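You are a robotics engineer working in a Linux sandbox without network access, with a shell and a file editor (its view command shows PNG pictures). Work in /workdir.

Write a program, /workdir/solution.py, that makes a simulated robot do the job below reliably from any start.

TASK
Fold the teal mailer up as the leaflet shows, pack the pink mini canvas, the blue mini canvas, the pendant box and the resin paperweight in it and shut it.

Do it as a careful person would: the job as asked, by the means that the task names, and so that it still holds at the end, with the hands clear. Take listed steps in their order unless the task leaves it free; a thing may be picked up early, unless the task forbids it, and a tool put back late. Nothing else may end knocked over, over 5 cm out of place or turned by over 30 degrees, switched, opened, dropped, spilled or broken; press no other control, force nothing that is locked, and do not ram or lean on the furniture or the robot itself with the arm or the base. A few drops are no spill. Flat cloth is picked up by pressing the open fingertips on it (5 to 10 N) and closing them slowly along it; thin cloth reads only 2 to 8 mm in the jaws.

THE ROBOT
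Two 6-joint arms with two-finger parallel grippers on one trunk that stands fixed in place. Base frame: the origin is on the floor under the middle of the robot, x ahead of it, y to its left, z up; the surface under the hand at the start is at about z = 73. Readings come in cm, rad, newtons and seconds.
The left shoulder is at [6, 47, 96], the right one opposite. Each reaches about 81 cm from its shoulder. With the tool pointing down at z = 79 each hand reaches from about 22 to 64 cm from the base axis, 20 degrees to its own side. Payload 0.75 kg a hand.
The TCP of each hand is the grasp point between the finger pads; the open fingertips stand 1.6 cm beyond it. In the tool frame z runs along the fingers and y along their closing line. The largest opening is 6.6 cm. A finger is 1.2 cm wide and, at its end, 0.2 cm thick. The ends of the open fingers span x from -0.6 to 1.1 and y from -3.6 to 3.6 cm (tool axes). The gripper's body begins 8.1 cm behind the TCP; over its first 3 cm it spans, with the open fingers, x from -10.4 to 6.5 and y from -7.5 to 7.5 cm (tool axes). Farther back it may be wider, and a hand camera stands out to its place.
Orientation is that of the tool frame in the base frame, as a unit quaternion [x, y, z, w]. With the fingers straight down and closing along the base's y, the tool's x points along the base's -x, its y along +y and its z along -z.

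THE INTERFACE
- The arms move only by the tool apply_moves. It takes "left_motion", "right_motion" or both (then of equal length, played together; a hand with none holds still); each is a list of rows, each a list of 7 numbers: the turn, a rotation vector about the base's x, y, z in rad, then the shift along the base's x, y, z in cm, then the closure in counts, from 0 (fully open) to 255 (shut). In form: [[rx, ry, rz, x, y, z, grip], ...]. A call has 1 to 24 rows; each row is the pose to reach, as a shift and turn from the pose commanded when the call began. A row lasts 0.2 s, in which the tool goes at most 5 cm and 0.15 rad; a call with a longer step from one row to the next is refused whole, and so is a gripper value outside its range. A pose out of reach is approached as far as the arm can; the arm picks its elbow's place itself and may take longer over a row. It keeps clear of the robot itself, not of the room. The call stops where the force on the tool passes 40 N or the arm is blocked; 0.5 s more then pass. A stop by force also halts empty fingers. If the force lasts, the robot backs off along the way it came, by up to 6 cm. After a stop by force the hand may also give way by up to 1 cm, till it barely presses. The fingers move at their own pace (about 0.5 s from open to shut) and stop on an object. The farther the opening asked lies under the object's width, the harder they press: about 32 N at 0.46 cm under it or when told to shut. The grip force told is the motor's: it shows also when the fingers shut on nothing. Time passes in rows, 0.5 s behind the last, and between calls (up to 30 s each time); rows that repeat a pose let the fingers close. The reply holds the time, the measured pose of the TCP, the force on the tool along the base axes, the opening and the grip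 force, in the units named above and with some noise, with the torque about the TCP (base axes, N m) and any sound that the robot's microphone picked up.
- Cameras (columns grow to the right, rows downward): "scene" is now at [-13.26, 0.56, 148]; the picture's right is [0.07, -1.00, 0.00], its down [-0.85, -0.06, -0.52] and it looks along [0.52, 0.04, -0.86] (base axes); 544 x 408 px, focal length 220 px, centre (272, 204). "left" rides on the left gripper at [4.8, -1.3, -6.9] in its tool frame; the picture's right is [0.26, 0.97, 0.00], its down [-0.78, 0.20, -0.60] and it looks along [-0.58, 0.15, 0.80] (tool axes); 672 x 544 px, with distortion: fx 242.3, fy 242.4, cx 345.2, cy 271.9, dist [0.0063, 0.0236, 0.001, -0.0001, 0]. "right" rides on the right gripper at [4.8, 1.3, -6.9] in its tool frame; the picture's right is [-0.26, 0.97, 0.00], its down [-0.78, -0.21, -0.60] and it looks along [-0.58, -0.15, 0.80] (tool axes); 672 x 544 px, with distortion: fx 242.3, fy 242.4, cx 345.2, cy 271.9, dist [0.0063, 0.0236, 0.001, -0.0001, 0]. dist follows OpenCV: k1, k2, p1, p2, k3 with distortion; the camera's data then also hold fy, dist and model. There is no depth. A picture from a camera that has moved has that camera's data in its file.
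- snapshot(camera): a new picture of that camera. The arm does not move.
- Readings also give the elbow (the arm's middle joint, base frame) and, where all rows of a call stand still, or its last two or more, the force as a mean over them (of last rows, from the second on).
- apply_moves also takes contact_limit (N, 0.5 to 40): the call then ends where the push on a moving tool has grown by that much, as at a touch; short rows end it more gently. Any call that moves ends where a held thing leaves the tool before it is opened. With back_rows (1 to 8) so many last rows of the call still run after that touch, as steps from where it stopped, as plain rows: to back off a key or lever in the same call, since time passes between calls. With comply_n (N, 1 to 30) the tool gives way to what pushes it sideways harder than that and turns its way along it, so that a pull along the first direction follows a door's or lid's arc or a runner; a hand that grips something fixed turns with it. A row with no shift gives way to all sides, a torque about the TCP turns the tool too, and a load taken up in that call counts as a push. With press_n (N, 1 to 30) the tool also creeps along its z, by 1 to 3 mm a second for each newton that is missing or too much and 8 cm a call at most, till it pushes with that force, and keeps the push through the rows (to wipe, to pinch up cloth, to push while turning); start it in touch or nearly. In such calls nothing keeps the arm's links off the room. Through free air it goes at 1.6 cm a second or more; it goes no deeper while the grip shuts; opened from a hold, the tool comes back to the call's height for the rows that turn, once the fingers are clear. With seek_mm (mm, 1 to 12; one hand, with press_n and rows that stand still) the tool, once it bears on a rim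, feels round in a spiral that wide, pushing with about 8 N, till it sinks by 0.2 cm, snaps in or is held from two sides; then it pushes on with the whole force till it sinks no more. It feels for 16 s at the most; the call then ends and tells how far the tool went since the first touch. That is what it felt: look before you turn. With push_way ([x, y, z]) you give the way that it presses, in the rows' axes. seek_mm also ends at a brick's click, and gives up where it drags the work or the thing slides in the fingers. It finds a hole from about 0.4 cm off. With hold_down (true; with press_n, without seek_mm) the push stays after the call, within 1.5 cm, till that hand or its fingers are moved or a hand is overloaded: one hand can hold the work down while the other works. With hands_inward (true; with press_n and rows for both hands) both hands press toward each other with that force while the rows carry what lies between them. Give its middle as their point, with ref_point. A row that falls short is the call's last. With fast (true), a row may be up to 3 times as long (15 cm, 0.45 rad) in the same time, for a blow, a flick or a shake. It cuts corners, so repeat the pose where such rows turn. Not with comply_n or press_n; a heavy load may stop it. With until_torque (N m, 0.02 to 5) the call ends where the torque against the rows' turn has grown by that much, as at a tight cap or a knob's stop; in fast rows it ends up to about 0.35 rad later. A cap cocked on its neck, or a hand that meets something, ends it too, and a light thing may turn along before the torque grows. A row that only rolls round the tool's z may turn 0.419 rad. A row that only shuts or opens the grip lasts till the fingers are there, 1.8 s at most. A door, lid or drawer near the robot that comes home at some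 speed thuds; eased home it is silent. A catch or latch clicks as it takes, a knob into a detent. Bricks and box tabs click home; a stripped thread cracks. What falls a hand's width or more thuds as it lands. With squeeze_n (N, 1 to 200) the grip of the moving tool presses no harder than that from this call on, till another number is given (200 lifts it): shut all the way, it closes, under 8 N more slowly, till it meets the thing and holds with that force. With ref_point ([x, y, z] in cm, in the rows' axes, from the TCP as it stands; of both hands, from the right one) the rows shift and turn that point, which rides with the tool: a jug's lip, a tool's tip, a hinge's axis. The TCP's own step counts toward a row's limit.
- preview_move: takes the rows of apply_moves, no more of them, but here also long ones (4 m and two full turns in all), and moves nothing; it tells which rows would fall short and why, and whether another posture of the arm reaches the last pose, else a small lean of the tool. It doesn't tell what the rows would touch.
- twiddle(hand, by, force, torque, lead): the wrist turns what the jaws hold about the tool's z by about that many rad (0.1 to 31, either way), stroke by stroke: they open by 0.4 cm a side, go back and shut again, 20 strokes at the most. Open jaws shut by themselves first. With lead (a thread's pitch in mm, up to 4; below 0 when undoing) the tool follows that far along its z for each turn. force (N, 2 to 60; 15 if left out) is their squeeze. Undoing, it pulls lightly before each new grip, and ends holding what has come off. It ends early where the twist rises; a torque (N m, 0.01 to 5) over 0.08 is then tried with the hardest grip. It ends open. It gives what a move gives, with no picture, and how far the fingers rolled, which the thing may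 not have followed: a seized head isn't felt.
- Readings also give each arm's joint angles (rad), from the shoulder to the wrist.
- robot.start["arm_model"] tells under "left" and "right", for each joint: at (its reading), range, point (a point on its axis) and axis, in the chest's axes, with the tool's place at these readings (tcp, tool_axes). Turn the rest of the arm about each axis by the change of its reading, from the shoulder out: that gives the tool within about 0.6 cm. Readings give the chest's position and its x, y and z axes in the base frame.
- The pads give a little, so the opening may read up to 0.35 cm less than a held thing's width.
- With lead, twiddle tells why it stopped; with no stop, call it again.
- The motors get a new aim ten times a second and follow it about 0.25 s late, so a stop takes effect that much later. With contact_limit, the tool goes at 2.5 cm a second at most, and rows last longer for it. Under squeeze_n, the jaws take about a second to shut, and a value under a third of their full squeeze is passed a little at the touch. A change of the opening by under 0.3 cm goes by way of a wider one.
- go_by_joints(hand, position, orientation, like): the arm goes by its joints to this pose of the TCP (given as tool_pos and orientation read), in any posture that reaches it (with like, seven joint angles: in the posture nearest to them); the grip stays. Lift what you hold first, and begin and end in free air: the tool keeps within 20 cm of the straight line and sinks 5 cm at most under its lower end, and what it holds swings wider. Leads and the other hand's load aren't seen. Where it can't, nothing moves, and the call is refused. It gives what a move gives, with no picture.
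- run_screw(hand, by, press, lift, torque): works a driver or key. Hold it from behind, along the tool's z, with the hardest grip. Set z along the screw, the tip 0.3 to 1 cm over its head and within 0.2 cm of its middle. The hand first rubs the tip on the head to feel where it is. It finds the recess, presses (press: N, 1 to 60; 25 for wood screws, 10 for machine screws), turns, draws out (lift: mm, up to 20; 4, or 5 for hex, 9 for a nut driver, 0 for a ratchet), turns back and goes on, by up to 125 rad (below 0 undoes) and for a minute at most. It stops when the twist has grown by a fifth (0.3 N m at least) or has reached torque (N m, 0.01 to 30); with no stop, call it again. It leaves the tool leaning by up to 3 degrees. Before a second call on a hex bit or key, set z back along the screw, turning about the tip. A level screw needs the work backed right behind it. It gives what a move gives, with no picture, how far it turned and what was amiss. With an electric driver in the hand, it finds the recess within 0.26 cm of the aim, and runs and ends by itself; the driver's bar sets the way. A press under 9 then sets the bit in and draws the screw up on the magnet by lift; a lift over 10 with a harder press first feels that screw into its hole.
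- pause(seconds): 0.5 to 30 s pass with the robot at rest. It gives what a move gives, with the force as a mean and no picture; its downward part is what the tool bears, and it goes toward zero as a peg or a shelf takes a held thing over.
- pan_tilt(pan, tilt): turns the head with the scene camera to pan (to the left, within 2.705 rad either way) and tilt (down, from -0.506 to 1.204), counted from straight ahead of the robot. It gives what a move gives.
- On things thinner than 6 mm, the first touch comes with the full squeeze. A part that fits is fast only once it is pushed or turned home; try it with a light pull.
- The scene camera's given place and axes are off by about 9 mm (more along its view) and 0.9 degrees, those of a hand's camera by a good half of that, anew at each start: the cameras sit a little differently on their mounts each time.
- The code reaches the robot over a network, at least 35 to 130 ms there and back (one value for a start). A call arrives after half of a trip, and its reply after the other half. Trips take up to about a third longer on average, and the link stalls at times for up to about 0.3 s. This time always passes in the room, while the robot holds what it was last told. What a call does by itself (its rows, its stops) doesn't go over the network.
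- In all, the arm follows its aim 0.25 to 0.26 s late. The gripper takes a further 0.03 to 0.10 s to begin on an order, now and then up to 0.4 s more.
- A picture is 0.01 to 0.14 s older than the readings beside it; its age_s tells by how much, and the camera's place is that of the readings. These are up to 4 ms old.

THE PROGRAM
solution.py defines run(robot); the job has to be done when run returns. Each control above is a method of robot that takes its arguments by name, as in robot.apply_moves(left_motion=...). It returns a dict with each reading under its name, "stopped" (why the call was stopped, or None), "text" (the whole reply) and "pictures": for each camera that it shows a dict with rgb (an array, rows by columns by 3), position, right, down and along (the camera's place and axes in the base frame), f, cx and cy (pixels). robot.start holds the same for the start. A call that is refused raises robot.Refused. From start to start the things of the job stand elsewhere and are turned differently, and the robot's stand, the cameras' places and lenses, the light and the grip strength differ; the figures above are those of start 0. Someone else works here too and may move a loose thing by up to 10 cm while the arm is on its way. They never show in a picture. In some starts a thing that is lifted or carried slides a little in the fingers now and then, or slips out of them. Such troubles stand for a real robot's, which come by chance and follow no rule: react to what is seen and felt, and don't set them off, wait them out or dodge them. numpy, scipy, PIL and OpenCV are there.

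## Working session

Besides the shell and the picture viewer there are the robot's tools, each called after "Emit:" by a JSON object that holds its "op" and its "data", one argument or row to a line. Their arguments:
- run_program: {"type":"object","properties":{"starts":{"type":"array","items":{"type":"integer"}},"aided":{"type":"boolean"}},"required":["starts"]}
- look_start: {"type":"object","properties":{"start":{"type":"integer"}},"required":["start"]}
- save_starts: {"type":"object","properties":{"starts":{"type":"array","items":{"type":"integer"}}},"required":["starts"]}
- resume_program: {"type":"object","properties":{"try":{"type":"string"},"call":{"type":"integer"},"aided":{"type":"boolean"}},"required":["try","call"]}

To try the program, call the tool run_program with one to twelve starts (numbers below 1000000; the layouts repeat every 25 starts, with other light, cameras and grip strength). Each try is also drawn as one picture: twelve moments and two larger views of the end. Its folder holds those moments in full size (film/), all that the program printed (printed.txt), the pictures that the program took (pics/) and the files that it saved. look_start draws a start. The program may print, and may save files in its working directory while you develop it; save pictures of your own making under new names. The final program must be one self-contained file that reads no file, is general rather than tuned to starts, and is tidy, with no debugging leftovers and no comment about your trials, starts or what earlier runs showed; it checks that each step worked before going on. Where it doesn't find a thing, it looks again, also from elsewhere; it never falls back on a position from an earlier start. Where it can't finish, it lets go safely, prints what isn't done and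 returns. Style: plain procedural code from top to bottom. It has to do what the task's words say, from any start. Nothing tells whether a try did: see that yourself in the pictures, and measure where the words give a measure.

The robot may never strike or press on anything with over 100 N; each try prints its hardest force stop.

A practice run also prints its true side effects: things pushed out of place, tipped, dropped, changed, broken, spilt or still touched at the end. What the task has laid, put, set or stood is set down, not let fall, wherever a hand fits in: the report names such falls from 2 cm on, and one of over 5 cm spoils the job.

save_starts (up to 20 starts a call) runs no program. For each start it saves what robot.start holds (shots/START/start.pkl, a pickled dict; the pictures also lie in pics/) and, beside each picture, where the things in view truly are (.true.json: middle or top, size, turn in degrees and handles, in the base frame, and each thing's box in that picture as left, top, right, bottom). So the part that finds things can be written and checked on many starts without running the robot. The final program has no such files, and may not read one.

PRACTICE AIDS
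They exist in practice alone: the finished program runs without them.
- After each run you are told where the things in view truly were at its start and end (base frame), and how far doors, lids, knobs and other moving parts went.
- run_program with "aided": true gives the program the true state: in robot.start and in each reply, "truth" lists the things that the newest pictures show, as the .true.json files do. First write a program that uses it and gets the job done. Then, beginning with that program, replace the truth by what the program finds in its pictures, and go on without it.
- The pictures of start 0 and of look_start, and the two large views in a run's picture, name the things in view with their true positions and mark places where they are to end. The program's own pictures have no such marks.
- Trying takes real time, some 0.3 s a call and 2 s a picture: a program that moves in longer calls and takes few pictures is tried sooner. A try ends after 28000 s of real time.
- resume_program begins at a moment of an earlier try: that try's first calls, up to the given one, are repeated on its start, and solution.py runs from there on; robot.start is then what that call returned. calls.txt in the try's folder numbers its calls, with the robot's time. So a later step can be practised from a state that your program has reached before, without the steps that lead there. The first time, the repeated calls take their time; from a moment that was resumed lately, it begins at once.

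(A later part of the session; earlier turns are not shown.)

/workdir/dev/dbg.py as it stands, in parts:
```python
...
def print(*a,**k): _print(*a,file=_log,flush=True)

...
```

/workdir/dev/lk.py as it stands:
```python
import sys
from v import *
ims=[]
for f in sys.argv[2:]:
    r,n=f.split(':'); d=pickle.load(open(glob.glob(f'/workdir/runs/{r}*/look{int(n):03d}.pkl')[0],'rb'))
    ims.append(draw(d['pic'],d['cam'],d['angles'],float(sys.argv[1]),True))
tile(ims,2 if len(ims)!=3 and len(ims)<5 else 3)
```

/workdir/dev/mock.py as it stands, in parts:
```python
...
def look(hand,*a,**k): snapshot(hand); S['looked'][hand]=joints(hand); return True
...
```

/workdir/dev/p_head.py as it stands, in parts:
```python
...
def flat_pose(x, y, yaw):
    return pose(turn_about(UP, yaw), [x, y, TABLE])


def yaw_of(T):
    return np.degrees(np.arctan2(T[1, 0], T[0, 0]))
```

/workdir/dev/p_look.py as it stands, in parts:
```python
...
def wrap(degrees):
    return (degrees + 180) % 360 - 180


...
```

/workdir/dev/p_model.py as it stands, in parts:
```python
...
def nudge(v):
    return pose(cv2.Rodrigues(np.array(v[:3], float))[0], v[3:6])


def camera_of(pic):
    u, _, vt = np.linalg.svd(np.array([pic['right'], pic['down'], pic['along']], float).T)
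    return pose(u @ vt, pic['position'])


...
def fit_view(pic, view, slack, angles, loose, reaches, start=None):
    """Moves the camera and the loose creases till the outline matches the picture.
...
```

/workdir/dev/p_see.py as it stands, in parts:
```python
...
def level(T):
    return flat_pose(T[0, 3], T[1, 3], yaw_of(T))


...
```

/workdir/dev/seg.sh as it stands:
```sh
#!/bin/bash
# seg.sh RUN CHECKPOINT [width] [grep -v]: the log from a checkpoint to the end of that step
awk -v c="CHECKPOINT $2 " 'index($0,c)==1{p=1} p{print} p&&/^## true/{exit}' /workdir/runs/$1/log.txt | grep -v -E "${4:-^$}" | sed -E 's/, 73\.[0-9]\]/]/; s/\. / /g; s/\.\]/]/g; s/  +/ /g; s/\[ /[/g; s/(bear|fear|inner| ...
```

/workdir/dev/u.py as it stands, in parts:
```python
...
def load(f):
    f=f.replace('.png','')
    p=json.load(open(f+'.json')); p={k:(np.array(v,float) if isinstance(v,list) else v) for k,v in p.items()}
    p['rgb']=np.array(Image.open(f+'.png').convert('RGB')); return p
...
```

```bash
cd /workdir/runs; sed -n 196,226p 084_start18/log.txt | sed -E 's/, 73\.[0-9]\]/]/; s/\. / /g; s/\.\]/]/g; s/  +/ /g; s/\[ /[/g; s/(bear|fear|inner|outer|top|wing)([LR])=/\1\2/g; s/(back|front|lid|tuck)=/\1/g' | cut -c1-190; for s in 0 2 3 4 11 14 16 22; do echo s$s; ../dev/seg.sh 084_start$s fold_back0 170 | grep -E "work_ear<fold_back" | sed -n 2,7p | sed -E 's/work_ear<fold_back l//; s/F\[[^]]*\]//'; done
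```

```text
< 159 come_to -> True t268 wall457 M[50 42.6] 81 
 160 t269 take_flap<fold_back l [14.2 8.2 3.3] e0.1 F[2 2 3] w6.60 | [49.0, 42.2] y80 t0 bearR17 front82
 161 t270 take_flap<fold_back l [10.5 8.2 3.3] e0.3 F[12 10 -9] w6.60 | [49.0, 42.1] y80 t0 bearR19 front82
 162 t273 take_flap<fold_back l [11.6 8.3 2.7] e0.3 F[11 7 0] w0.19 | [48.8, 41.8] y80 t0 bearR44 front82
 163 t274 take_flap<fold_back l [11.6 8.3 2.6] e0.4 F[8 8 11] w0.20 | [48.9, 41.7] y80 t0 bearR42 front82
< 163 take_flap_bearR -> True t274 wall465 M[50 42.6] 81 
 164 t278 bend<fold_back l [8.6 8.6 3 ] e0.5 F[2 1 3] w0.19 | [49.4, 41.9] y76 t1 bearR108 front82
 165 t282 bend<leave_flap l [11.3 8.2 3 ] e0.5 F[-9 -4 8] w0.19 | [48.7, 41.9] y79 t0 bearR54 front82
 166 t283 unpinch<leave_flap l [11.1 8.4 2.6] e0.2 F[-6 -3 3] w4.56 | [48.7, 41.9] y79 t0 bearR54 front82
 167 t284 leave_flap<fold_back l [14.5 8.5 7.4] e0.3 F[-2 -2 -6] w4.56 | [48.7, 41.9] y79 t0 bearR54 front82
168 look24 l ok 190/232 err [1.01 0.19] 1.1 bearR65(54) tw[-0.5 0.8 -0.7] sh[0 0 -0.5] 0.2s
> 168 station 48 45 87 5
< 168 station -> True t284 wall484 M[49.71 42.09] 80 
> 168 work_ear_bearR
> 168 come_to 81
 169 t287 travel<come_to l [13.2 12.8 7.2] e0.8 F[2 3 6] w4.56 | [48.7, 41.9] y79 t0 bearR54 front82
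170 look25 l ok 149/190 err [1.59 1.17] 1.6 bearR63(54) back-2(-0) lid0(1) tw[1.6 1.5 0.6] sh[-0 -0.1 -0.3] 0.1s
< 170 come_to -> True t287 wall488 M[50.29 43.07] 81 
 171 t289 work_ear<fold_back l [10 9.5 1.9] e0.8 F[-8 -4 8] w4.56 | [48.7, 41.9] y79 t0 bearR54 front82
 172 t290 settle<pinch l [10.4 8.9 1.9] e0.1 F[-6 -6 7] w4.56 | [48.7, 41.9] y79 t0 bearR54 front82
 173 t291 pinch<work_ear l [10.6 8.9 2.2] e0.2 F[-1 -1 -2] w0.19 | [48.4, 41.9] y77 t0 bearR63 front82
 174 t294 work_ear<fold_back l [11.4 7.3 3.2] e0.3 F[-12 -8 6] w0.22 | [48.9, 42.8] y78 t1 back42 bearR26 front82
 175 t298 work_ear<fold_back l [11.7 5.9 3.4] e0.4 F[-14 -8 6] w0.20 | [49.5, 43.4] y80 t0 back90 bearR2 front82
 176 t301 work_ear<fold_back l [11.8 4.1 2.9] e0.6 F[-24 -9 9] w0.20 | [49.7, 43.6] y79 t0 back140 bearR-20 front82
 178 t331 work_ear<fold_back l [11.8 7.1 3.2] e0.3 F[9 7 -4] w0.19 | [47.2, 42.4] y71 t5 back70 bearR-6 front82 lid2 wingR4
 180 t339 work_ear<fold_back l [8.2 6 3.8] e0.6 F[13 -2 -7] w0.20 | [48.8, 41.9, 74.5] y68 t7 back70 bearR132 front82 wingR63
 182 t354 work_ear<fold_back l [9.9 4.3 3.5] e0.6 F[-23 -2 4] w0.19 | [49.0, 43.2] y73 t2 back82 bearR80 front82 wingR63
 183 t355 unpinch<work_ear l [9.9 4.3 3.4] e0.5 F[-9 -2 4] w5.47 | [49.0, 43.2] y73 t0 back82 bearR78 front82 wingR63
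 184 t357 work_ear<fold_back l [9.9 2.4 9.5] e0.4 F[21 2 -3] w5.47 | [49.0, 43.2] y73 t0 back82 bearR78 front82 wingR63
185 look26 l ok 65/96 err [0.49 -0.34] 1.5 bearR60(78) back76(82) lid0(-0) tw[-0.4 -3 -1.6] sh[0 0 0] 1.5s
< 185 work_ear_bearR -> True t357 wall594 M[49.49 42.86] 75 
s0
 204 t332  [11.6 7.3 3 ] e0.3  w0.18 | [47.8, 44.2] y89 t3 back39 bearR24 front85 outerR2
 205 t335  [11.7 6 3.2] e0.4  w0.18 | [48.3, 43.9] y91 t4 back83 front85 outerR2
 206 t338  [11.6 4.1 2.5] e0.6  w0.18 | [48.6, 43.9] y94 t1 back137 bearR-13 front85
 208 t368  [11.7 7.3 2.8] e0.3  w0.18 | [47.3, 44.0, 74.2] y86 t9 back69 bearR-5 front84
 210 t376  [8 5.8 4 ] e0.6  w0.18 | [45.1, 43.4] y83 t3 back69 bearR134 front84
 212 t391  [10.1 4.5 3.5] e0.6  w0.18 | [45.2, 43.0] y82 t2 back84 bearR78 front84 outerR2
s2
 172 t292  [11.5 7.2 3.3] e0.4  w0.19 | [48.3, 42.1] y77 t1 back43 bearR25 front74
 173 t295  [11.7 5.8 3.2] e0.4  w0.19 | [48.4, 42.6] y77 t0 back91 bearR2 front74
 174 t299  [11.7 4 2.9] e0.6  w0.21 | [48.5, 43.0] y76 t2 back140 bearR-17 front74
 176 t328  [11.8 7.1 2.9] e0.3  w0.18 | [47.6, 42.0] y74 t6 back72 bearR-2 front74
 178 t337  [8.2 5.9 3.8] e0.6  w0.19 | [48.7, 42.9, 74.3] y72 t7 back70 bearR137 front74 lid-3
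 180 t351  [9.9 4.2 3.4] e0.6  w0.18 | [48.5, 43.2] y74 t1 back84 bearR83 front74 lid-2
s3
 120 t221  [11.2 7.6 3.1] e0.4  w0.30 | [47.5, 40.9] y80 t0 back41 bearR22 front83
 121 t224  [11.3 6 3.4] e0.5  w0.23 | [47.6, 41.4] y80 t0 back90 bearR-3 front83
 122 t227  [11.5 4.2 2.8] e0.6  w0.30 | [48.3, 42.4] y80 t0 back140 bearR-16 front83
 124 t257  [11.8 7.2 3 ] e0.3  w0.21 | [47.0, 40.9] y78 t8 back72 bearR-3 front83
 126 t265  [8 6.2 3.6] e0.4  w0.25 | [48.9, 42.5, 74.2] y75 t5 back70 bearR135 front83
 128 t280  [9.7 4.6 3.2] e0.7  w0.23 | [48.5, 43.2] y80 t1 back84 bearR84 front83
s4
 219 t330  [11.3 7.5 3.1] e0.3  w0.19 | [49.6, 41.0] y89 t1 back38 bearR26 fearR-8 front84
 220 t333  [11.6 6.1 3.4] e0.3  w0.19 | [50.2, 41.3] y93 t0 back84 bearR3 fearR-8 front84
 221 t337  [11.9 4 3 ] e0.4  w0.19 | [50.2, 41.0] y92 t0 back136 bearR-17 fearR-8 front84
 223 t366  [11.5 7.4 2.9] e0.3  w0.19 | [47.7, 40.0, 74.1] y81 t9 back69 bearR-7 fearR-8 front84
 225 t375  [8 6.1 3.6] e0.6  w0.22 | [46.9, 39.0] y78 t0 back70 bearR133 fearR-8 front84
 227 t389  [9.6 4.4 3.7] e0.4  w0.19 | [46.7, 39.1] y76 t2 back85 bearR75 fearR-8 front83 outerR2
s11
 160 t265  [11.7 7.3 3.3] e0.3  w0.19 | [48.2, 44.3] y88 t3 back41 bearR26 fearR-8 front86 outerR2
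 161 t268  [11.7 5.9 3.5] e0.2  w0.19 | [48.1, 44.2] y89 t3 back86 fearR-8 front86 outerR2
 162 t271  [11.7 4 2.8] e0.4  w0.19 | [47.9, 44.3] y90 t2 back139 bearR-14 fearR-8 front86
 164 t301  [11.7 7.3 3 ] e0.3  w0.17 | [47.2, 43.9, 74.1] y84 t8 back71 bearR-4 fearR-8 front86
 166 t309  [7.9 6 4 ] e0.5  w0.21 | [46.6, 44.0] y84 t3 back68 bearR138 fearR-8 front86 lid-4
 168 t323  [10 4.4 3.6] e0.5  w0.17 | [46.6, 43.9] y84 t1 back84 bearR83 fearR-8 front86 lid-2
s14
 143 t241  [11.6 7.4 2.9] e0.3  w0.20 | [47.6, 41.8] y92 t1 back40 bearR25 front84
 144 t244  [11.7 6 3.1] e0.4  w0.20 | [47.5, 41.6] y93 t1 back86 bearR2 front84
 145 t247  [11.6 4.2 2.4] e0.6  w0.23 | [47.2, 41.4] y95 t0 back139 bearR-12 front84
 147 t277  [11.5 7.5 2.7] e0.5  w0.20 | [46.7, 41.4] y89 t7 back68 bearR-4 front84
 149 t285  [7.7 5.6 4.2] e0.8  w0.20 | [45.3, 40.8] y87 t3 back68 bearR138 front84
 151 t300  [10.2 4.4 3.7] e0.6  w0.20 | [45.2, 40.9] y87 t1 back83 bearR82 front84 outerR2
s16
 157 t262  [11.6 7.3 3.2] e0.2  w0.19 | [47.1, 41.4] y85 t1 back42 bearR25 fearR-9 front86
 158 t265  [11.7 5.9 3.1] e0.4  w0.19 | [47.0, 41.3] y86 t1 back89 fearR-9 front86
 159 t268  [11.7 4.1 2.7] e0.4  w0.19 | [46.7, 41.4] y86 t1 back140 bearR-14 fearR-9 front86
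 161 t298  [11.7 7.4 2.8] e0.3  w0.19 | [46.6, 41.2] y84 t7 back71 bearR-2 fearR-9 front86
 163 t306  [7.8 6 3.8] e0.3  w0.19 | [45.9, 41.7] y83 t5 back69 bearR139 fearR-9 front86 lid-5
 165 t321  [10.1 4.3 3.6] e0.5  w0.19 | [45.8, 41.8] y83 t0 back84 bearR85 fearR-9 front86 lid-2
s22
 131 t222  [11.4 7.4 3.2] e0.3  w0.21 | [48.2, 41.2] y83 t1 back41 bearR25 fearR-8 front82
 132 t225  [11.6 5.9 3.4] e0.3  w0.21 | [48.4, 41.5] y84 t0 back88 fearR-8 front82
 133 t228  [11.7 4 2.9] e0.6  w0.21 | [48.3, 41.7] y82 t0 back140 bearR-18 fearR-8 front82
 135 t258  [11.9 7.2 3.1] e0.2  w0.18 | [47.6, 41.3, 74.1] y81 t9 back72 bearR-2 fearR-8 front82
 137 t266  [8.3 6 3.7] e0.7  w0.18 | [48.2, 41.0, 74.0] y77 t5 back69 bearR136 fearR-7 front82 lid-3
 139 t280  [9.9 4.2 3.4] e0.6  w0.18 | [47.9, 41.4] y79 t0 back83 bearR82 fearR-7 front82 lid-2
```

```bash
cd /workdir/dev; cat > st.py <<'E'
import re,sys,glob,numpy as np
rows=[]
for f in sorted(glob.glob(f'/workdir/runs/{sys.argv[1]}_start*/log.txt')):
    s=f.split('start')[1].split('/')[0]; step=''; prev=''
    for l in open(f):
        if l.startswith('CHECKPOINT'): step=re.sub(r'\d+$','',l.split()[1])
        m=re.match(r'\s+\d+ t\d+ (\S+)',l)
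        if m: prev=m.group(1)
        m=re.match(r'\d+ look(\d+) (\w) (\w+) (\d+)/(\d+) err \[\s*(\S+)\s+(\S+)\s*\] (\S+)(.*)tw\[(.*?)\] sh\[(.*?)\]',l)
        if m: rows.append((step,prev,m.group(2),s,int(m.group(1)),m.group(3),int(m.group(4)),int(m.group(5)),np.hypot(float(m.group(6)),float(m.group(7))),abs(float(m.group(8))),float(m.group(11).split()[2])))
from collections import defaultdict
g=defaultdict(list)
for r in rows: g[r[:3]].append(r)
for k,v in g.items():
    a=np.array([(r[6],r[6]/max(r[7],1),r[8],r[9],r[10]) for r in v])
    bad=' '.join(f"{r[3]}:{r[4]}" for r in v if r[8]>1.3 or r[9]>4 or r[5]!='ok')
    if len(v)>1 or bad: print(f"{k[0][:16]:16} {k[1][:22]:22} {k[2]} n{len(v):3} m{np.median(a[:,0]):4.0f} sh{np.median(a[:,1]):.2f} e{np.median(a[:,2]):.1f}/{a[:,2].max():.1f} y{np.median(a[:,3]):.1f}/{a[:,3].max():.0f} z{a[:,4].mean():.1f}±{a[:,4].std():.1f} | {bad[:90]}")
E
python3 st.py 084; cat p_see.py; cat v.py off.py
```

```text
                 travel<find_mailer     l n 24 m 243 sh0.97 e0.3/0.7 y0.7/3 z-0.1±0.1 | 
fold_front       travel<drag            l n 37 m 140 sh0.88 e0.2/0.4 y0.4/1 z-0.1±0.1 | 
fold_front       travel<find_mailer     l n 74 m 251 sh0.97 e0.2/0.4 y0.5/1 z-0.1±0.1 | 
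fold_front       travel<come_to         l n 50 m 125 sh0.89 e0.3/1.7 y0.5/2 z-0.1±0.2 | 18:19 3:7
fold_front       lift_edge<fold_front   l n 34 m 118 sh0.94 e0.2/0.4 y0.5/1 z-0.0±0.1 | 
fold_front       leave_flap<leave_front l n 14 m  92 sh0.67 e0.5/5.4 y1.3/4 z-0.1±0.1 | 20:23 8:25 8:28 9:21
fold_back        travel<come_to         l n 34 m 132 sh0.82 e0.7/3.5 y1.1/4 z-0.1±0.3 | 0:27 14:18 18:25 2:27 3:15 3:17
fold_back        lift_edge<fold_back    l n 13 m 137 sh0.91 e0.4/0.8 y1.0/2 z-0.1±0.0 | 
fold_back        leave_flap<fold_back   l n  9 m 191 sh0.82 e0.9/1.6 y1.1/2 z-0.1±0.3 | 0:28 3:16
fold_back        leave_flap<leave_front l n  3 m  91 sh0.78 e0.3/0.3 y0.5/2 z-0.0±0.0 | 
fold_back        work_ear<fold_back     l n  9 m 113 sh0.73 e0.3/0.7 y0.6/2 z-0.2±0.2 | 
fold_ear_bearL   travel<come_to         l n 14 m 114 sh0.71 e0.4/1.9 y1.2/4 z-0.1±0.3 | 3:21
fold_ear_bearL   work_ear<fold_ear      l n  9 m 102 sh0.65 e0.4/0.8 y1.7/4 z-0.2±0.3 | 3:22
fold_ear_fearL   travel<come_to         l n 15 m 108 sh0.62 e0.4/1.6 y1.8/4 z-0.0±0.1 | 2:33 3:23
fold_ear_fearL   leave_flap<leave_front l n  6 m  62 sh0.66 e0.5/1.5 y1.5/3 z0.0±0.0 | 2:34
fold_ear_fearL   work_ear<fold_ear      l n  9 m  85 sh0.66 e0.4/1.5 y2.1/7 z-0.2±0.1 | 18:32 3:24
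fold_ear_fearR   travel<come_to         l n  9 m 120 sh0.70 e0.4/0.9 y1.5/5 z-0.0±0.1 | 3:25
fold_ear_fearR   work_ear<fold_ear      l n  9 m  93 sh0.85 e0.6/1.7 y2.4/6 z-0.1±0.1 | 0:40 14:27 3:26
crease_sides     travel<come_to         l n 13 m  71 sh0.72 e0.4/1.4 y1.8/6 z-0.0±0.1 | 3:27
crease_sides     leave_flap<leave_front l n 13 m  66 sh0.71 e0.4/1.4 y2.9/6 z0.0±0.1 | 3:28
close_side_R     travel<come_to         l n 25 m  65 sh0.58 e0.9/9.4 y1.6/54 z-0.1±0.1 | 14:37 18:41 18:50 2:48 3:29 3:34 3:36 3:37 3:42 3:43
close_side_R     settle<hold_lid        r n 13 m 162 sh0.66 e1.0/9.4 y1.6/5 z0.0±0.6 | 14:38 18:51 3:30 3:44
close_side_R     lean_lid<close_side    l n 12 m 115 sh0.80 e1.4/3.0 y1.8/7 z-0.4±0.2 | 0:49 14:32 14:39 18:39 18:52 2:53 3:31
close_side_R     close_side<go_on       l n 12 m  30 sh0.56 e1.7/8.9 y2.4/19 z-0.1±0.2 | 14:33 18:40 18:53 2:44 2:54 3:32 4:49 4:54
close_side_L     travel<come_to         l n 10 m  48 sh0.62 e0.5/5.2 y1.9/4 z-0.0±0.1 | 0:53 0:57 0:62
close_side_L     leave_flap<leave_front l n  4 m  74 sh0.80 e0.5/1.5 y2.1/4 z0.1±0.0 | 22:34
close_side_L     settle<hold_lid        r n  5 m 148 sh0.65 e0.5/2.3 y1.0/3 z0.5±0.4 | 0:54 0:63
close_side_L     lean_lid<close_side    l n  5 m  79 sh0.66 e1.2/2.3 y1.0/3 z-0.0±0.1 | 0:55 0:64
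close_side_L     close_side<go_on       l n  5 m 105 sh0.67 e0.3/5.2 y2.0/2 z0.0±0.2 | 0:56 0:65
close_side_L     travel<find_mailer     l n  2 m 220 sh0.77 e1.8/1.9 y2.1/3 z-0.7±0.0 | 0:58 0:59
close_side_R     leave_flap<leave_front l n  4 m  67 sh0.70 e0.7/2.1 y3.6/5 z0.0±0.1 | 18:49 3:35
fold_wing_R      travel<come_to         l n  2 m  97 sh0.85 e0.3/0.4 y1.0/1 z-0.1±0.1 | 
fold_wing_L      travel<come_to         l n  2 m  84 sh0.71 e0.5/0.9 y0.9/1 z0.0±0.1 | 
pack_pinkcanvas  stow<pack              l n  2 m  68 sh0.71 e0.5/0.6 y1.8/2 z-0.1±0.1 | 
pack_bluecanvas  stow<pack              l n  2 m  75 sh0.82 e0.4/0.4 y1.7/2 z-0.1±0.0 | 
pack_pendantbox  stow<pack              l n  2 m  67 sh0.74 e0.5/0.6 y1.2/1 z-0.1±0.0 | 
pack_paperweight stow<pack              l n  2 m  71 sh0.82 e0.4/0.4 y1.6/2 z-0.1±0.1 | 
fold_tuck        travel<come_to         l n  2 m 104 sh0.82 e0.3/0.4 y1.4/2 z0.0±0.0 | 
fold_ear_bearL   leave_flap<leave_front l n  5 m  70 sh0.62 e0.3/1.3 y1.9/4 z-0.1±0.1 | 
close_side_R     travel<find_mailer     l n 10 m 110 sh0.54 e0.8/7.6 y1.8/5 z-0.0±0.2 | 3:38 3:39 3:40 3:41
close_side_R     take_flap<carry        l n  1 m  34 sh0.37 e2.4/2.4 y2.4/2 z0.0±0.0 | 18:45
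close_side_R     travel<see_mailer      l n  5 m 131 sh0.57 e0.4/2.2 y1.9/6 z-0.1±0.1 | 3:33
fold_front       take_flap<fold_front   l n  2 m 199 sh0.90 e0.7/0.8 y0.6/1 z0.2±0.1 | 
fold_front       travel<see_mailer      l n  3 m 242 sh0.90 e0.2/0.4 y0.6/1 z-0.1±0.1 | 


# ---------------------------------------------------------------- finding the mailer
def silhouette_miss(pic, cam, angles):
    """How many of a grid of pixels gainsay this shape of the mailer."""
    if 'grid' not in channels(pic):
        h, w = pic['teal'].shape
        step = 2 if w < 600 else 6
        v, u = np.mgrid[2:h:step, 2:w:step].reshape(2, -1)
        pale = (pic['light'] > 0.4) & ~pic['is_teal']
        pic['grid'] = rays_of(pic, np.eye(4), np.c_[u, v].astype(float)), pic['is_teal'][v, u], pale[v, u]
    rays, teal, pale = pic['grid']
    hit = cast(fold(angles), cam[:3, 3], rays @ cam[:3, :3].T) >= 0
    return int(np.sum(hit & pale) + np.sum(~hit & teal))


def search_mailer(pic, angles, xs, ys, yaws):
    """The poses on a grid at which the mailer covers most teal in a picture of the scene camera, best first."""
    cam, points = camera_of(channels(pic)), surface(angles)
    score = cv2.GaussianBlur(pic['is_teal'] - 1.0 * ((pic['light'] > 0.4) & ~pic['is_teal']), (0, 0), 1.2).astype(np.float32)
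    places = np.array([(x, y, TABLE) for x in xs for y in ys])
    found = []
    for yaw in yaws:
        total = sample(score, project(pic, cam, places[:, None] + points @ turn_about(UP, yaw).T)).mean(1)
        found.append((total.max(), flat_pose(*places[total.argmax(), :2], yaw)))
    return [T for _, T in sorted(found, key=lambda f: -f[0])]


def level(T):
    return flat_pose(T[0, 3], T[1, 3], yaw_of(T))


def mailer_in_scene(pic, angles, near=None):
    """The mailer's pose in a picture of the scene camera, or None."""
    if near is None:
        grid = np.arange(20, 64, 1.5), np.arange(-14, 60, 1.5), np.arange(-180, 180, 6)
    else:
        span = np.arange(-15, 15.1, 1.25)
        grid = near[0, 3] + span, near[1, 3] + span, yaw_of(near) + np.arange(-60, 61, 6)
    fits = []
    for T in search_mailer(pic, angles, *grid)[:4]:
        cam = np.linalg.inv(T) @ camera_of(pic)
        w, _, matched, total = fit_view(pic, lambda w: nudge(w) @ cam, [0.004, 0.004, 0.1, 2, 2, 0.6], angles, {}, (6, 4, 3, 3))
        fits.append((matched, total, level(T @ np.linalg.inv(nudge(w)))))
    matched, total, T = max(fits, key=lambda f: f[0])
    return T if matched > 0.3 * total and matched > 40 else None


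def fit_hand_view(pic, view, slack, angles, loose, wide, start=None):
    """Fits the mailer to a hand camera's picture, and tries other angles for the loose creases."""
    reaches = (40, 28, 18, 12, 8, 5, 3, 3) if wide > 1 else (20, 12, 8, 5, 3, 3)
    near = {name: min(doubt, 8) for name, doubt in loose.items()}
    best = fit_view(pic, view, slack, angles, near, reaches, start)
    tried = {**dict.fromkeys(loose, 0.0), **best[1]}
    for name, doubt in loose.items():
        if doubt > 8:
            options = [a for a in angles.get(name, 0.0) + np.arange(-doubt, doubt + 1, 6.0) if a > -6] + [tried[name]]
            tried[name] = min(options, key=lambda a: silhouette_miss(pic, view(best[0]), {**tried, name: a}))
    if any(tried[name] != best[1].get(name) for name in loose):
        other = fit_view(pic, view, slack, tried, near, reaches[-5:], best[0])
        best = min(best, other, key=lambda f: silhouette_miss(pic, view(f[0]), f[1]))
    return best


def seek_in_view(pic, view, slack, angles, loose):
    """Fits the mailer from the likeliest of many offsets."""
    trials = np.random.default_rng(0).normal(size=(160, len(slack))) * slack
    starts = [None] + sorted(trials, key=lambda w: silhouette_miss(pic, view(w), angles))[:3]
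    return max((fit_hand_view(pic, view, slack, angles, loose, 2, w) for w in starts), key=lambda fit: fit[2] ** 2 / (fit[3] + 1))
from u import *
exec(open('/workdir/dev/p_head.py').read())
exec(open('/workdir/dev/p_model.py').read())
exec(open('/workdir/dev/p_see.py').read())
def draw(pic,cam,ang,sc=1.0,allp=False):
    im=cv2.resize(pic['rgb'],None,fx=sc,fy=sc,interpolation=cv2.INTER_CUBIC)
    channels(pic); rim,uv,n=outline_in(pic,cam,ang); off,f=find_edges(channels(pic),uv,n,3)
    if allp:
        sh=fold(ang); P,al,face=rim_points(sh,cam[:3,3],RIM)
        for u in project(pic,cam,P): 
            if abs(u).max()<2000: cv2.circle(im,tuple(((u+.5)*sc).astype(int)),1,(80,80,255),-1)
    for u,o,ok in zip(uv,off,f): cv2.circle(im,tuple(((u+.5)*sc).astype(int)),1,(255,255,0) if ok and abs(o)<1.3 else (255,0,0),-1)
    return im
def mpose(c,yaw): return pose(Rot.from_euler('z',yaw,degrees=True).as_matrix(),[c[0],c[1],73.0])
def tile(ims,cols,f='/workdir/dev/m.png'):
    w=max(i.shape[1] for i in ims);h=max(i.shape[0] for i in ims); W=np.zeros((h*((len(ims)+cols-1)//cols),w*cols,3),np.uint8)
    for k,i in enumerate(ims): W[k//cols*h:k//cols*h+i.shape[0],k%cols*w:k%cols*w+i.shape[1]]=i
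    Image.fromarray(W).save(f)
exec(open('/workdir/dev/p_finger.py').read())
exec(open('/workdir/dev/p_arm.py').read())
def scat(x,y,c=None,title='',size=(320,300),line=False):
    im=np.full((size[1],size[0],3),255,np.uint8); x=np.array(x,float); y=np.array(y,float)
    def rng(a): lo,hi=min(a.min(),0),max(a.max(),0); m=(hi-lo)*.08+1e-6; return lo-m,hi+m
    (x0,x1),(y0,y1)=rng(x),rng(y); P=lambda a,b:(int((a-x0)/(x1-x0)*size[0]),int((y1-b)/(y1-y0)*size[1]))
    cv2.line(im,P(x0,0),P(x1,0),(160,160,160)); cv2.line(im,P(0,y0),P(0,y1),(160,160,160))
    for i in range(len(x)):
        col={-1:(0,0,255),0:(0,160,0),1:(255,0,0)}[0 if c is None else int(c[i])]; cv2.circle(im,P(x[i],y[i]),2,col,-1)
        if line and i: cv2.line(im,P(x[i-1],y[i-1]),P(x[i],y[i]),(200,200,200))
    cv2.putText(im,f'{title} x[{x.min():.2f},{x.max():.2f}] y[{y.min():.2f},{y.max():.2f}]',(2,12),0,0.42,(0,0,0)); im[:,-1]=0; im[-1]=0
    return im
import pickle
for f in 'p_head p_model p_see p_finger p_arm p_move p_look p_ops p_side p_item p_pack p_shut p_main'.split(): exec(open(f'/workdir/dev/{f}.py').read())
np.set_printoptions(precision=2,suppress=True,linewidth=200)
def cp(path):
    st,_,tr=pickle.load(open('/workdir/runs/'+path+'.pkl','rb')); S.update(st); return tr
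def _box(x,y,z,d=0.9):
    g=np.array(np.meshgrid(*[np.linspace(a,b,int((b-a)/d)+2) for a,b in (x,y,z)],indexing='ij')).reshape(3,-1).T
    lo,hi=g.min(0),g.max(0); return g[((g==lo)|(g==hi)).any(1)]
PARTS={'rail':_box((-2,2.3),(-7.5,7.5),(-11.7,-8.1)),'cube':_box((4,6.5),(-2.3,2.3),(-10,-7)),'wrist':_box((-2.5,2.5),(-2.5,2.5),(-24,-11.7)),
 'box':_box((-2.2,2.2),(-2.3,2.3),(-1.6,1.6))@turn_about([0,1,0],-30).T+[-8.5,0,-10.9]}
def finger_points(w,s):
    P=[]
    for t in np.arange(0,9.7,0.5):
        x0,x1=max(-0.2-0.03*t-0.3*max(0,t-3),-1.8),min(0.85+0.21*t,1.9); y1=min(0.2+0.416*t,3.1)
        P+=[(x,s*(w/2+y),1.64-t) for x in np.linspace(x0,x1,4) for y in np.linspace(0,y1,4)]
    return np.array(P)
FAR=[cv2.distanceTransform((CHART!=k).astype(np.uint8),cv2.DIST_L2,5)/20 for k in range(len(NAMES))]
def clearance(T,angles,w=0.3,skip=(),skip_fingers=()):
    """T: tool pose in the mailer frame -> sorted list of (gap, part, panel)"""
    out=[]; sh=fold(angles)
    for part,P in {**PARTS,'f+':finger_points(w,1),'f-':finger_points(w,-1)}.items():
        Q=P@T[:3,:3].T+T[:3,3]; out.append((round(Q[:,2].min(),1),part,'table'))
        for k,n in enumerate(NAMES):
            if n in skip or (part[0]=='f' and n in skip_fingers): continue
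            L=(Q-sh[1][k])@sh[0][k]; c=np.clip((L[:,0]+24)*20,0,959).astype(int); r=np.clip((L[:,1]+14)*20,0,899).astype(int)
            out.append((round(max(0,np.hypot(FAR[k][r,c],L[:,2]).min()-0.14),1),part,n))
    return sorted(out)
def rel(T): return np.linalg.inv(S['mailer'])@T
def worst(lst,n=3): return ' '.join(f'{g:.1f}:{p}/{q}' for g,p,q in lst[:n])
HANDPTS=np.vstack(list(PARTS.values()))[::7]
def trouble(hand,poses,detail=False):
    bad,q=plan_posture(hand,poses); qs=[]; T=as_read(hand,poses[0]); keep=0
    if bad>3 and not detail: return bad
    for goal in poses:
        for T in between(T,as_read(hand,goal),8,0.3):
            if detail: q=inverse(S['chain'][hand],T,q)[0]; qs.append(q)
            P=HANDPTS@T[:3,:3].T+T[:3,3]; low=P[P[:,2]<90]
            keep=max(keep,0.3*max(0,22-low[:,0].min()) if len(low) else 0)
    return (bad+keep,np.degrees(np.array(qs))) if detail else bad+keep
def footprint(M,angles):
    P=rim_points(fold(angles),np.array([0,0,50.]),RIM)[0]@M[:3,:3].T+M[:3,3]; return P.min(0),P.max(0)
```

```bash
cd /workdir/dev; grep -h -E " look(15|17|21|24|29) " ../runs/084_start3/log.txt; grep -h -E " look(27) " ../runs/084_start0/log.txt;  python3 lk.py 0.8 084_start3:15 084_start3:17 084_start3:21 084_start3:24 084_start3:29 084_start0:27
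```

```text
104 look15 l ok 207/222 err [1.19 1.17] 2.0 bearR=18(18) tw[ 1.1  3.5 -3.4] sh[-0.  -0.  -0.4] 0.1s
115 look17 l ok 132/177 err [1.72 3.06] 4.5 bearR=56(54) back=-1(-1) lid=-0(1) tw[ 2.3 -0.5 -1.3] sh[-0.  -0.   0.1] 0.9s
145 look21 l ok 129/155 err [-1.83  0.6 ] 3.6 back=81(82) lid=-1(-0) bearL=-6(-6) tw[-2.1  0.2 -2.2] sh[ 0.  -0.   0.6] 1.0s
171 look24 l ok 85/118 err [-1.31 -0.68] 6.7 lid=-2(-0) front=72(71) fearL=74(72) tw[-1.2 -0.8 -2.7] sh[-0.  -0.  -0.1] 0.2s
205 look29 l ok 72/134 err [ 2.29 -0.08] 4.8 back=78(76) outerR=24(24) tw[-1.3  2.4 -1.1] sh[-0. -0.  0.] 1.2s
176 look27 l ok 184/215 err [-1.23 -0.53] -1.8 bearR=20(20) tw[-1.2 -1.7  1.1] sh[0.1 0.  0.2] 0.1s
```

View /workdir/dev/m.png

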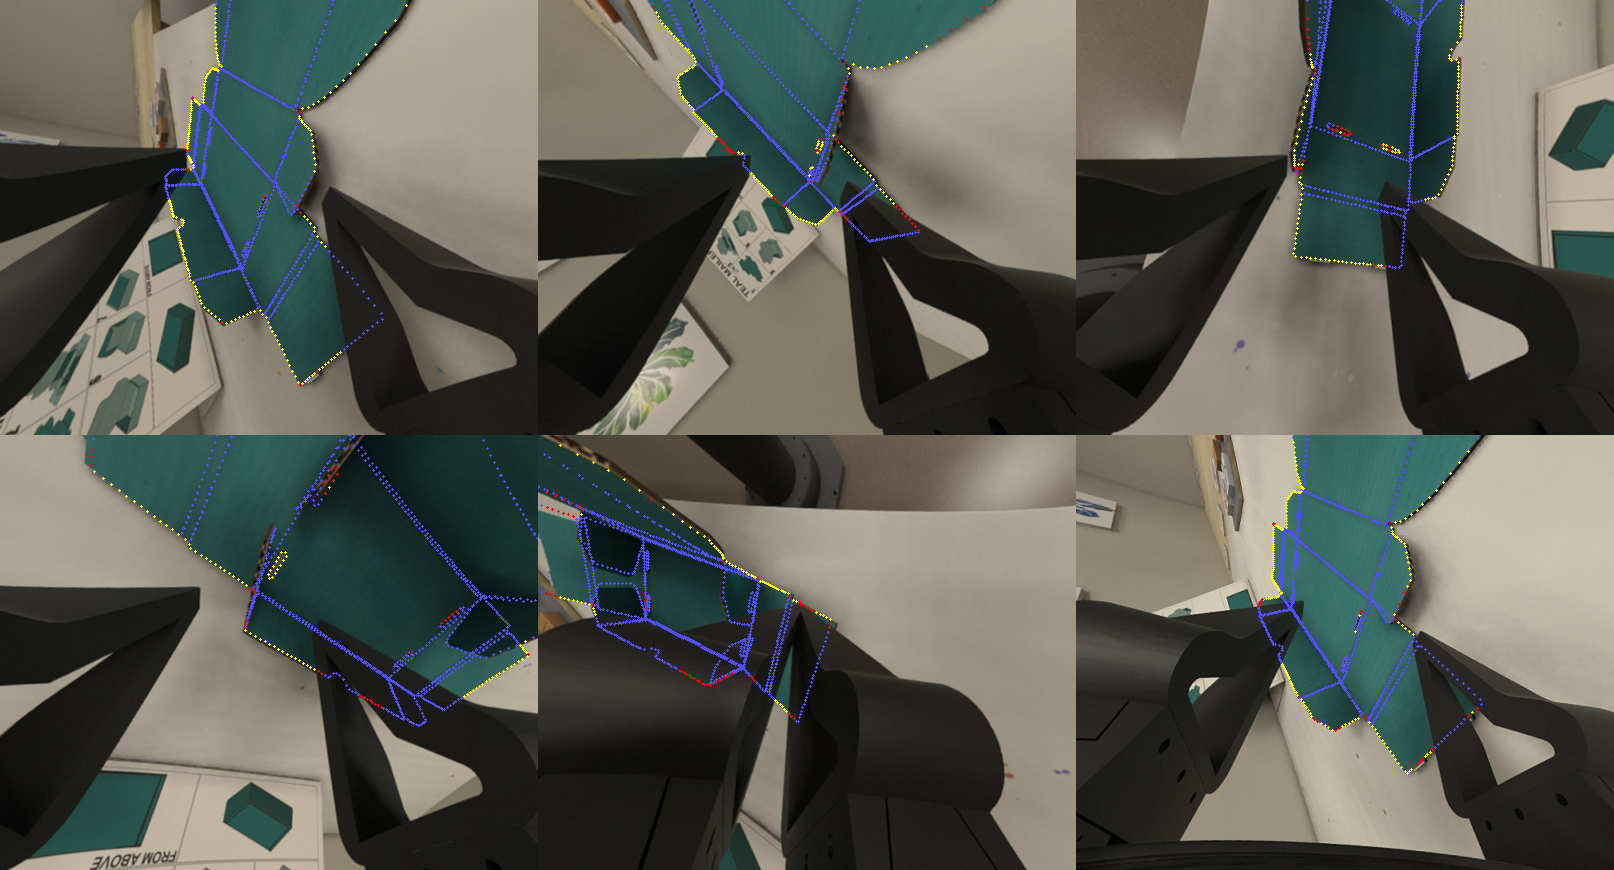

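```bash
cd /workdir/runs; ls 084_start3/pics | grep scene | head -20; ls 084_start3/pics | wc -l; f=$(ls 084_start3/pics/*scene*.json | tail -1); head -c 900 $f; echo; cat ../dev/u.py; for s in 0 2 3 4 14 16 18 22; do echo $s $(ls 084_start$s/pics | grep -c "scene.png"); done; grep -n "scene\|snapshot" 084_start3/calls.txt | tail -5
```

```text
000_scene.json
000_scene.png
005_scene.json
005_scene.png
024_scene.json
024_scene.png
283_scene.json
283_scene.png
288_scene.json
288_scene.png
293_scene.json
293_scene.png
108
{"position": [-14.61, 5.68, 148.98], "right": [0.6822, -0.7311, 0.0], "down": [-0.5738, -0.5354, -0.6198], "along": [0.4531, 0.4228, -0.7848], "f": 273.0, "cx": 272.0, "cy": 204.0, "age_s": 0.105}
import json,pickle,numpy as np,cv2,glob
from PIL import Image
from scipy.spatial.transform import Rotation as Rot
np.set_printoptions(precision=2,suppress=True,linewidth=200)
def load(f):
    f=f.replace('.png','')
    p=json.load(open(f+'.json')); p={k:(np.array(v,float) if isinstance(v,list) else v) for k,v in p.items()}
    p['rgb']=np.array(Image.open(f+'.png').convert('RGB')); return p
def truth(s):
    th={}
    for c in ['scene','left','right']:
        for e in json.load(open(f'/workdir/shots/{s}/pics/000_{c}.true.json'))['things']: th[e['name']]=e
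    return th
def proj(p,X):
    R=np.array([p['right'],p['down'],p['along']]); c=(np.asarray(X,float)-p['position'])@R.T
    z=np.maximum(c[...,2],1e-3); x=c[...,0]/z; y=c[...,1]/z
    if 'dist' in p:
        k1,k2,p1,p2,k3=p['dist']; r=np.minimum(x*x+y*y,9); g=1+k1*r+k2*r*r+k3*r**3
        x,y=x*g+2*p1*x*y+p2*(r+2*x*x),y*g+p1*(r+2*y*y)+2*p2*x*y
    return np.stack([p['f']*x+p['cx'],p.get('fy',p['f'])*y+p['cy']],-1)
def rect(p,x0,x1,y0,y1,res,z=73.0):
    xs=np.arange(x1,x0,-1/res); ys=np.arange(y1,y0,-1/res)
    X,Y=np.meshgrid(xs,ys,indexing='ij'); uv=proj(p,np.stack([X,Y,0*X+z],-1)).astype(np.float32)
    return cv2.remap(p['rgb'],uv[...,0],uv[...,1],cv2.INTER_LINEAR)
0 9
2 8
3 6
4 6
14 2
16 10
18 7
22 3
258:258 594.2 s snapshot
260:260 598.8 s snapshot
262:262 601.7 s snapshot
265:265 605.1 s snapshot
268:268 608.9 s snapshot
```

```bash
cd /workdir/dev; cat > t50.py <<'E'
from v import *
import re
# scene yaw accuracy: the scene pictures of a batch against the truth logged at the same call
ims=[]
for d in sorted(glob.glob('/workdir/runs/084_start*')):
    L=open(d+'/log.txt').read().split('\n'); out=[]
    states=[]
    ang={}
    for l in L:
        m=re.match(r'\s+(\d+) t\d+ .*\| \[(\S+), (\S+), (\S+)\] y(\S+) t(\S+)(.*)',l)
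        if m:
            for k,v in re.findall(r'(\w+)=(-?\d+)',m.group(7)): ang[k]=float(v)
            states.append((int(m.group(1)),float(m.group(2)),float(m.group(3)),float(m.group(5)),float(m.group(6)),dict(ang)))
    for f in sorted(glob.glob(d+'/pics/*scene.png')):
        n=int(f.split('/')[-1][:3]); st=[s for s in states if s[0]>=n][:1]
        if not st or st[0][4]>1 or n==0: continue
        _,x,y,yaw,_,a=st[0]; pic=load(f)
        a={k:v+np.random.randn()*2*(abs(v)>10) for k,v in a.items()}
        T=flat_pose(x+1,y-1,yaw+3); cam=np.linalg.inv(T)@camera_of(pic)
        w,_,m,t=fit_view(pic,lambda w:nudge(w)@cam,[0.004,0.004,0.1,2,2,0.6],a,{},(8,6,4,3,3))
        U=level(T@np.linalg.inv(nudge(w)))
        out.append(f"{n}{'F' if a.get('back',0)>40 else ''}:{wrap(yaw_of(U)-yaw):.1f}({m}/{t})")
    print(d[-7:],' '.join(out))
E
python3 t50.py
```

```text
Traceback (most recent call last):
  File "/workdir/dev/t50.py", line 22, in <module>
    out.append(f"{n}{'F' if a.get('back',0)>40 else ''}:{wrap(yaw_of(U)-yaw):.1f}({m}/{t})")
                                                         ^^^^
NameError: name 'wrap' is not defined
```

```bash
cd /workdir/dev; sed -i 's/^import re/import re\nwrap=lambda d:(d+180)%360-180/' t50.py; python3 t50.py
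```

```text
_start0 5:-0.8(297/365) 25:-0.5(288/333) 44:-1.1(287/313) 64:1.3(351/378) 83:11.2(58/364) 102:-0.9(308/350)
start11 6:0.2(333/383) 26:-0.4(297/353)
start14 5:-0.5(300/356)
start16 5:-0.8(265/388) 23:-0.2(273/383) 41:-0.3(284/373) 59:-0.4(303/349) 441F:-1.3(156/300) 463F:-1.0(164/241) 504F:-0.1(143/270) 544F:-23.8(82/261)
start18 5:0.7(336/376) 23:-0.3(309/374) 42:0.1(313/336) 119:0.1(62/348) 330F:6.7(19/271)
_start2 6:-1.1(280/372) 25:-0.7(295/343) 44:-1.3(290/332) 64:0.1(362/383) 83:13.3(69/374) 101:-0.9(318/368)
start20 5:-0.5(234/365) 25:-0.5(294/363) 45:-0.5(328/386) 63:13.3(55/341) 82:1.1(288/340)
start22 5:-0.1(290/367) 25:0.5(300/349)
_start3 5:0.1(356/368) 24:-0.3(292/324)
_start4 5:0.5(300/377) 25:0.3(299/372) 43:0.5(313/381) 61:0.5(310/361) 119:0.8(303/354)
_start8 5:-0.8(353/361) 24:-0.0(286/325) 42:-0.1(300/323) 61:1.6(66/319) 80:-1.6(251/324) 97:8.2(76/360) 114:-0.4(275/341)
_start9 5:-0.5(349/364) 24:-0.4(317/343) 42:-0.2(334/373) 61:5.5(53/368) 79:-0.6(223/360)
```

```bash
cd /workdir/runs; for d in 084_start*; do echo -n "${d:9} "; grep -E "look[0-9]+ l|^< [0-9]+ (lift_edge|take_flap_(front|bearR))|^## [0-9]+ fold_(front|back)" $d/log.txt | awk '/look/{last=$0} /lift_edge/{match(last,/(front|bearR)=[-0-9]+\([-0-9]+\)/); printf "L:%s ", substr(last,RSTART,RLENGTH)} /take_flap/{printf "T:%s ",substr($5,1,1)} /^##/{printf "[%s %s] ",$3,substr($5,1,1); if($3=="fold_back") exit}' | sed 's/front=/f/g; s/bearR=/b/g'; echo; done; ../dev/seg.sh 084_start2 fold_front0 170 | tail -18
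```

```text
0 L:f4(4) L:f18(18) T:T [fold_front T] L:b3(2) L:b18(20) T:T T:T [fold_back T] 
11 L:f3(4) L:f10(10) L:f20(20) T:T [fold_front T] L:b5(4) L:b20(20) T:T T:T [fold_back T] 
14 L:f1(1) L:f6(6) L:f21(21) T:T [fold_front T] L:b10(10) T:T L:b24(25) T:T [fold_back T] 
16 L:f1(0) L:f8(8) L:f23(22) T:T [fold_front T] L:b19(19) T:T [fold_back T] 
18 L:f1(0) L:f1(0) L:f6(5) L:f19(19) T:T [fold_front T] L:b17(17) T:T [fold_back T] 
2 L:f6(5) L:f19(19) T:T [fold_front T] L:b19(18) T:T [fold_back T] 
20 L:f0(0) L:f2(1) L:f15(15) T:F [fold_front F] T:T [fold_front F] 
22 L:f1(0) L:f3(3) L:f16(16) T:T [fold_front T] L:b18(18) T:T [fold_back T] 
3 L:f17(17) T:T [fold_front F] T:T [fold_front T] L:b0(0) L:b19(18) T:T [fold_back T] 
4 L:f1(0) L:f1(0) L:f1(1) L:f4(3) L:f3(3) L:f13(12) T:T [fold_front T] L:b15(16) T:T [fold_back T] 
8 L:f1(1) L:f17(17) T:T [fold_front F] T:T [fold_front F] 
9 L:f6(7) L:f11(11) T:F [fold_front F] T:T [fold_front F] 
123 look21 l ok 234/264 err [-0.43 0.13] -0.0 front18(19) tw[-0.1 -2.6 -3.1] sh[0 -0 0.6] 0.1s
< 123 come_to -> True t187 wall295 M[40.17 32.73] -5 
 124 t188 take_flap<fold_front l [-2.4 -10.5 3.4] e0.2 F[2 -4 3] w6.59 | [40.6, 32.6] y-5 t0 front19
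 125 t189 take_flap<fold_front l [-2.4 -6.9 3.3] e0.1 F[9 -13 -10] w6.59 | [40.7, 33.1] y-5 t0 front19
 126 t191 take_flap<fold_front l [-2.2 -8 2.8] e0.4 F[7 -9 -4] w0.29 | [41.0, 34.1] y-5 t0 front38
 127 t193 take_flap<fold_front l [-2.3 -7.9 2.5] e0.4 F[0 -6 8] w0.34 | [41.1, 34.3] y-6 t0 front35
< 127 take_flap_front -> True t193 wall303 M[40.17 32.73] -5 
 STOP 128 stopped in row 23 (left hand): the force on the tool passed its limit at 40 N (the readings are from after the stop); the commande
 128 t198 bend<fold_front l [-1.1 -4.1 4.3] e5.3 F[7 -0 -8] w0.24 | [40.5, 31.4] y-6 t2 back2 front128
 130 t226 bend<fold_front l [-2 -7.1 4.7] e2.0 F[-14 2 23] w0.26 | [40.6, 31.5] y-8 t0 front90
 131 t231 slide<fold_front l [13.6 9.7 4.6] e2.0 F[-15 -4 18] w0.26 | [48.2, 44.1] y84 t0 front80
 132 t232 bend<leave_front l [-2.4 -6.4 4.8] e1.9 F[8 1 9] w0.26 | [49.1, 44.2] y81 t0 front90
 133 t233 bend<leave_flap l [-2.5 -6.8 4.7] e1.9 F[-13 -0 18] w0.26 | [49.1, 44.2] y81 t0 front84
 134 t235 unpinch<leave_flap l [-2.3 -6.1 3 ] e0.7 F[-12 1 4] w4.50 | [49.1, 44.2] y81 t0 front75
 135 t236 leave_flap<leave_front l [-2.5 -6.4 8.9] e0.2 F[3 -2 -7] w4.50 | [49.1, 44.2] y81 t0 front75
136 look22 l ok 137/179 err [0.04 -0.02] 0.1 front75(75) tw[1.1 -1.9 -0.6] sh[-0 0 -0.1] 0.1s
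## 136 fold_front -> True t236 wall379 M[49.14 44.18] 81 front75
## true front75
```

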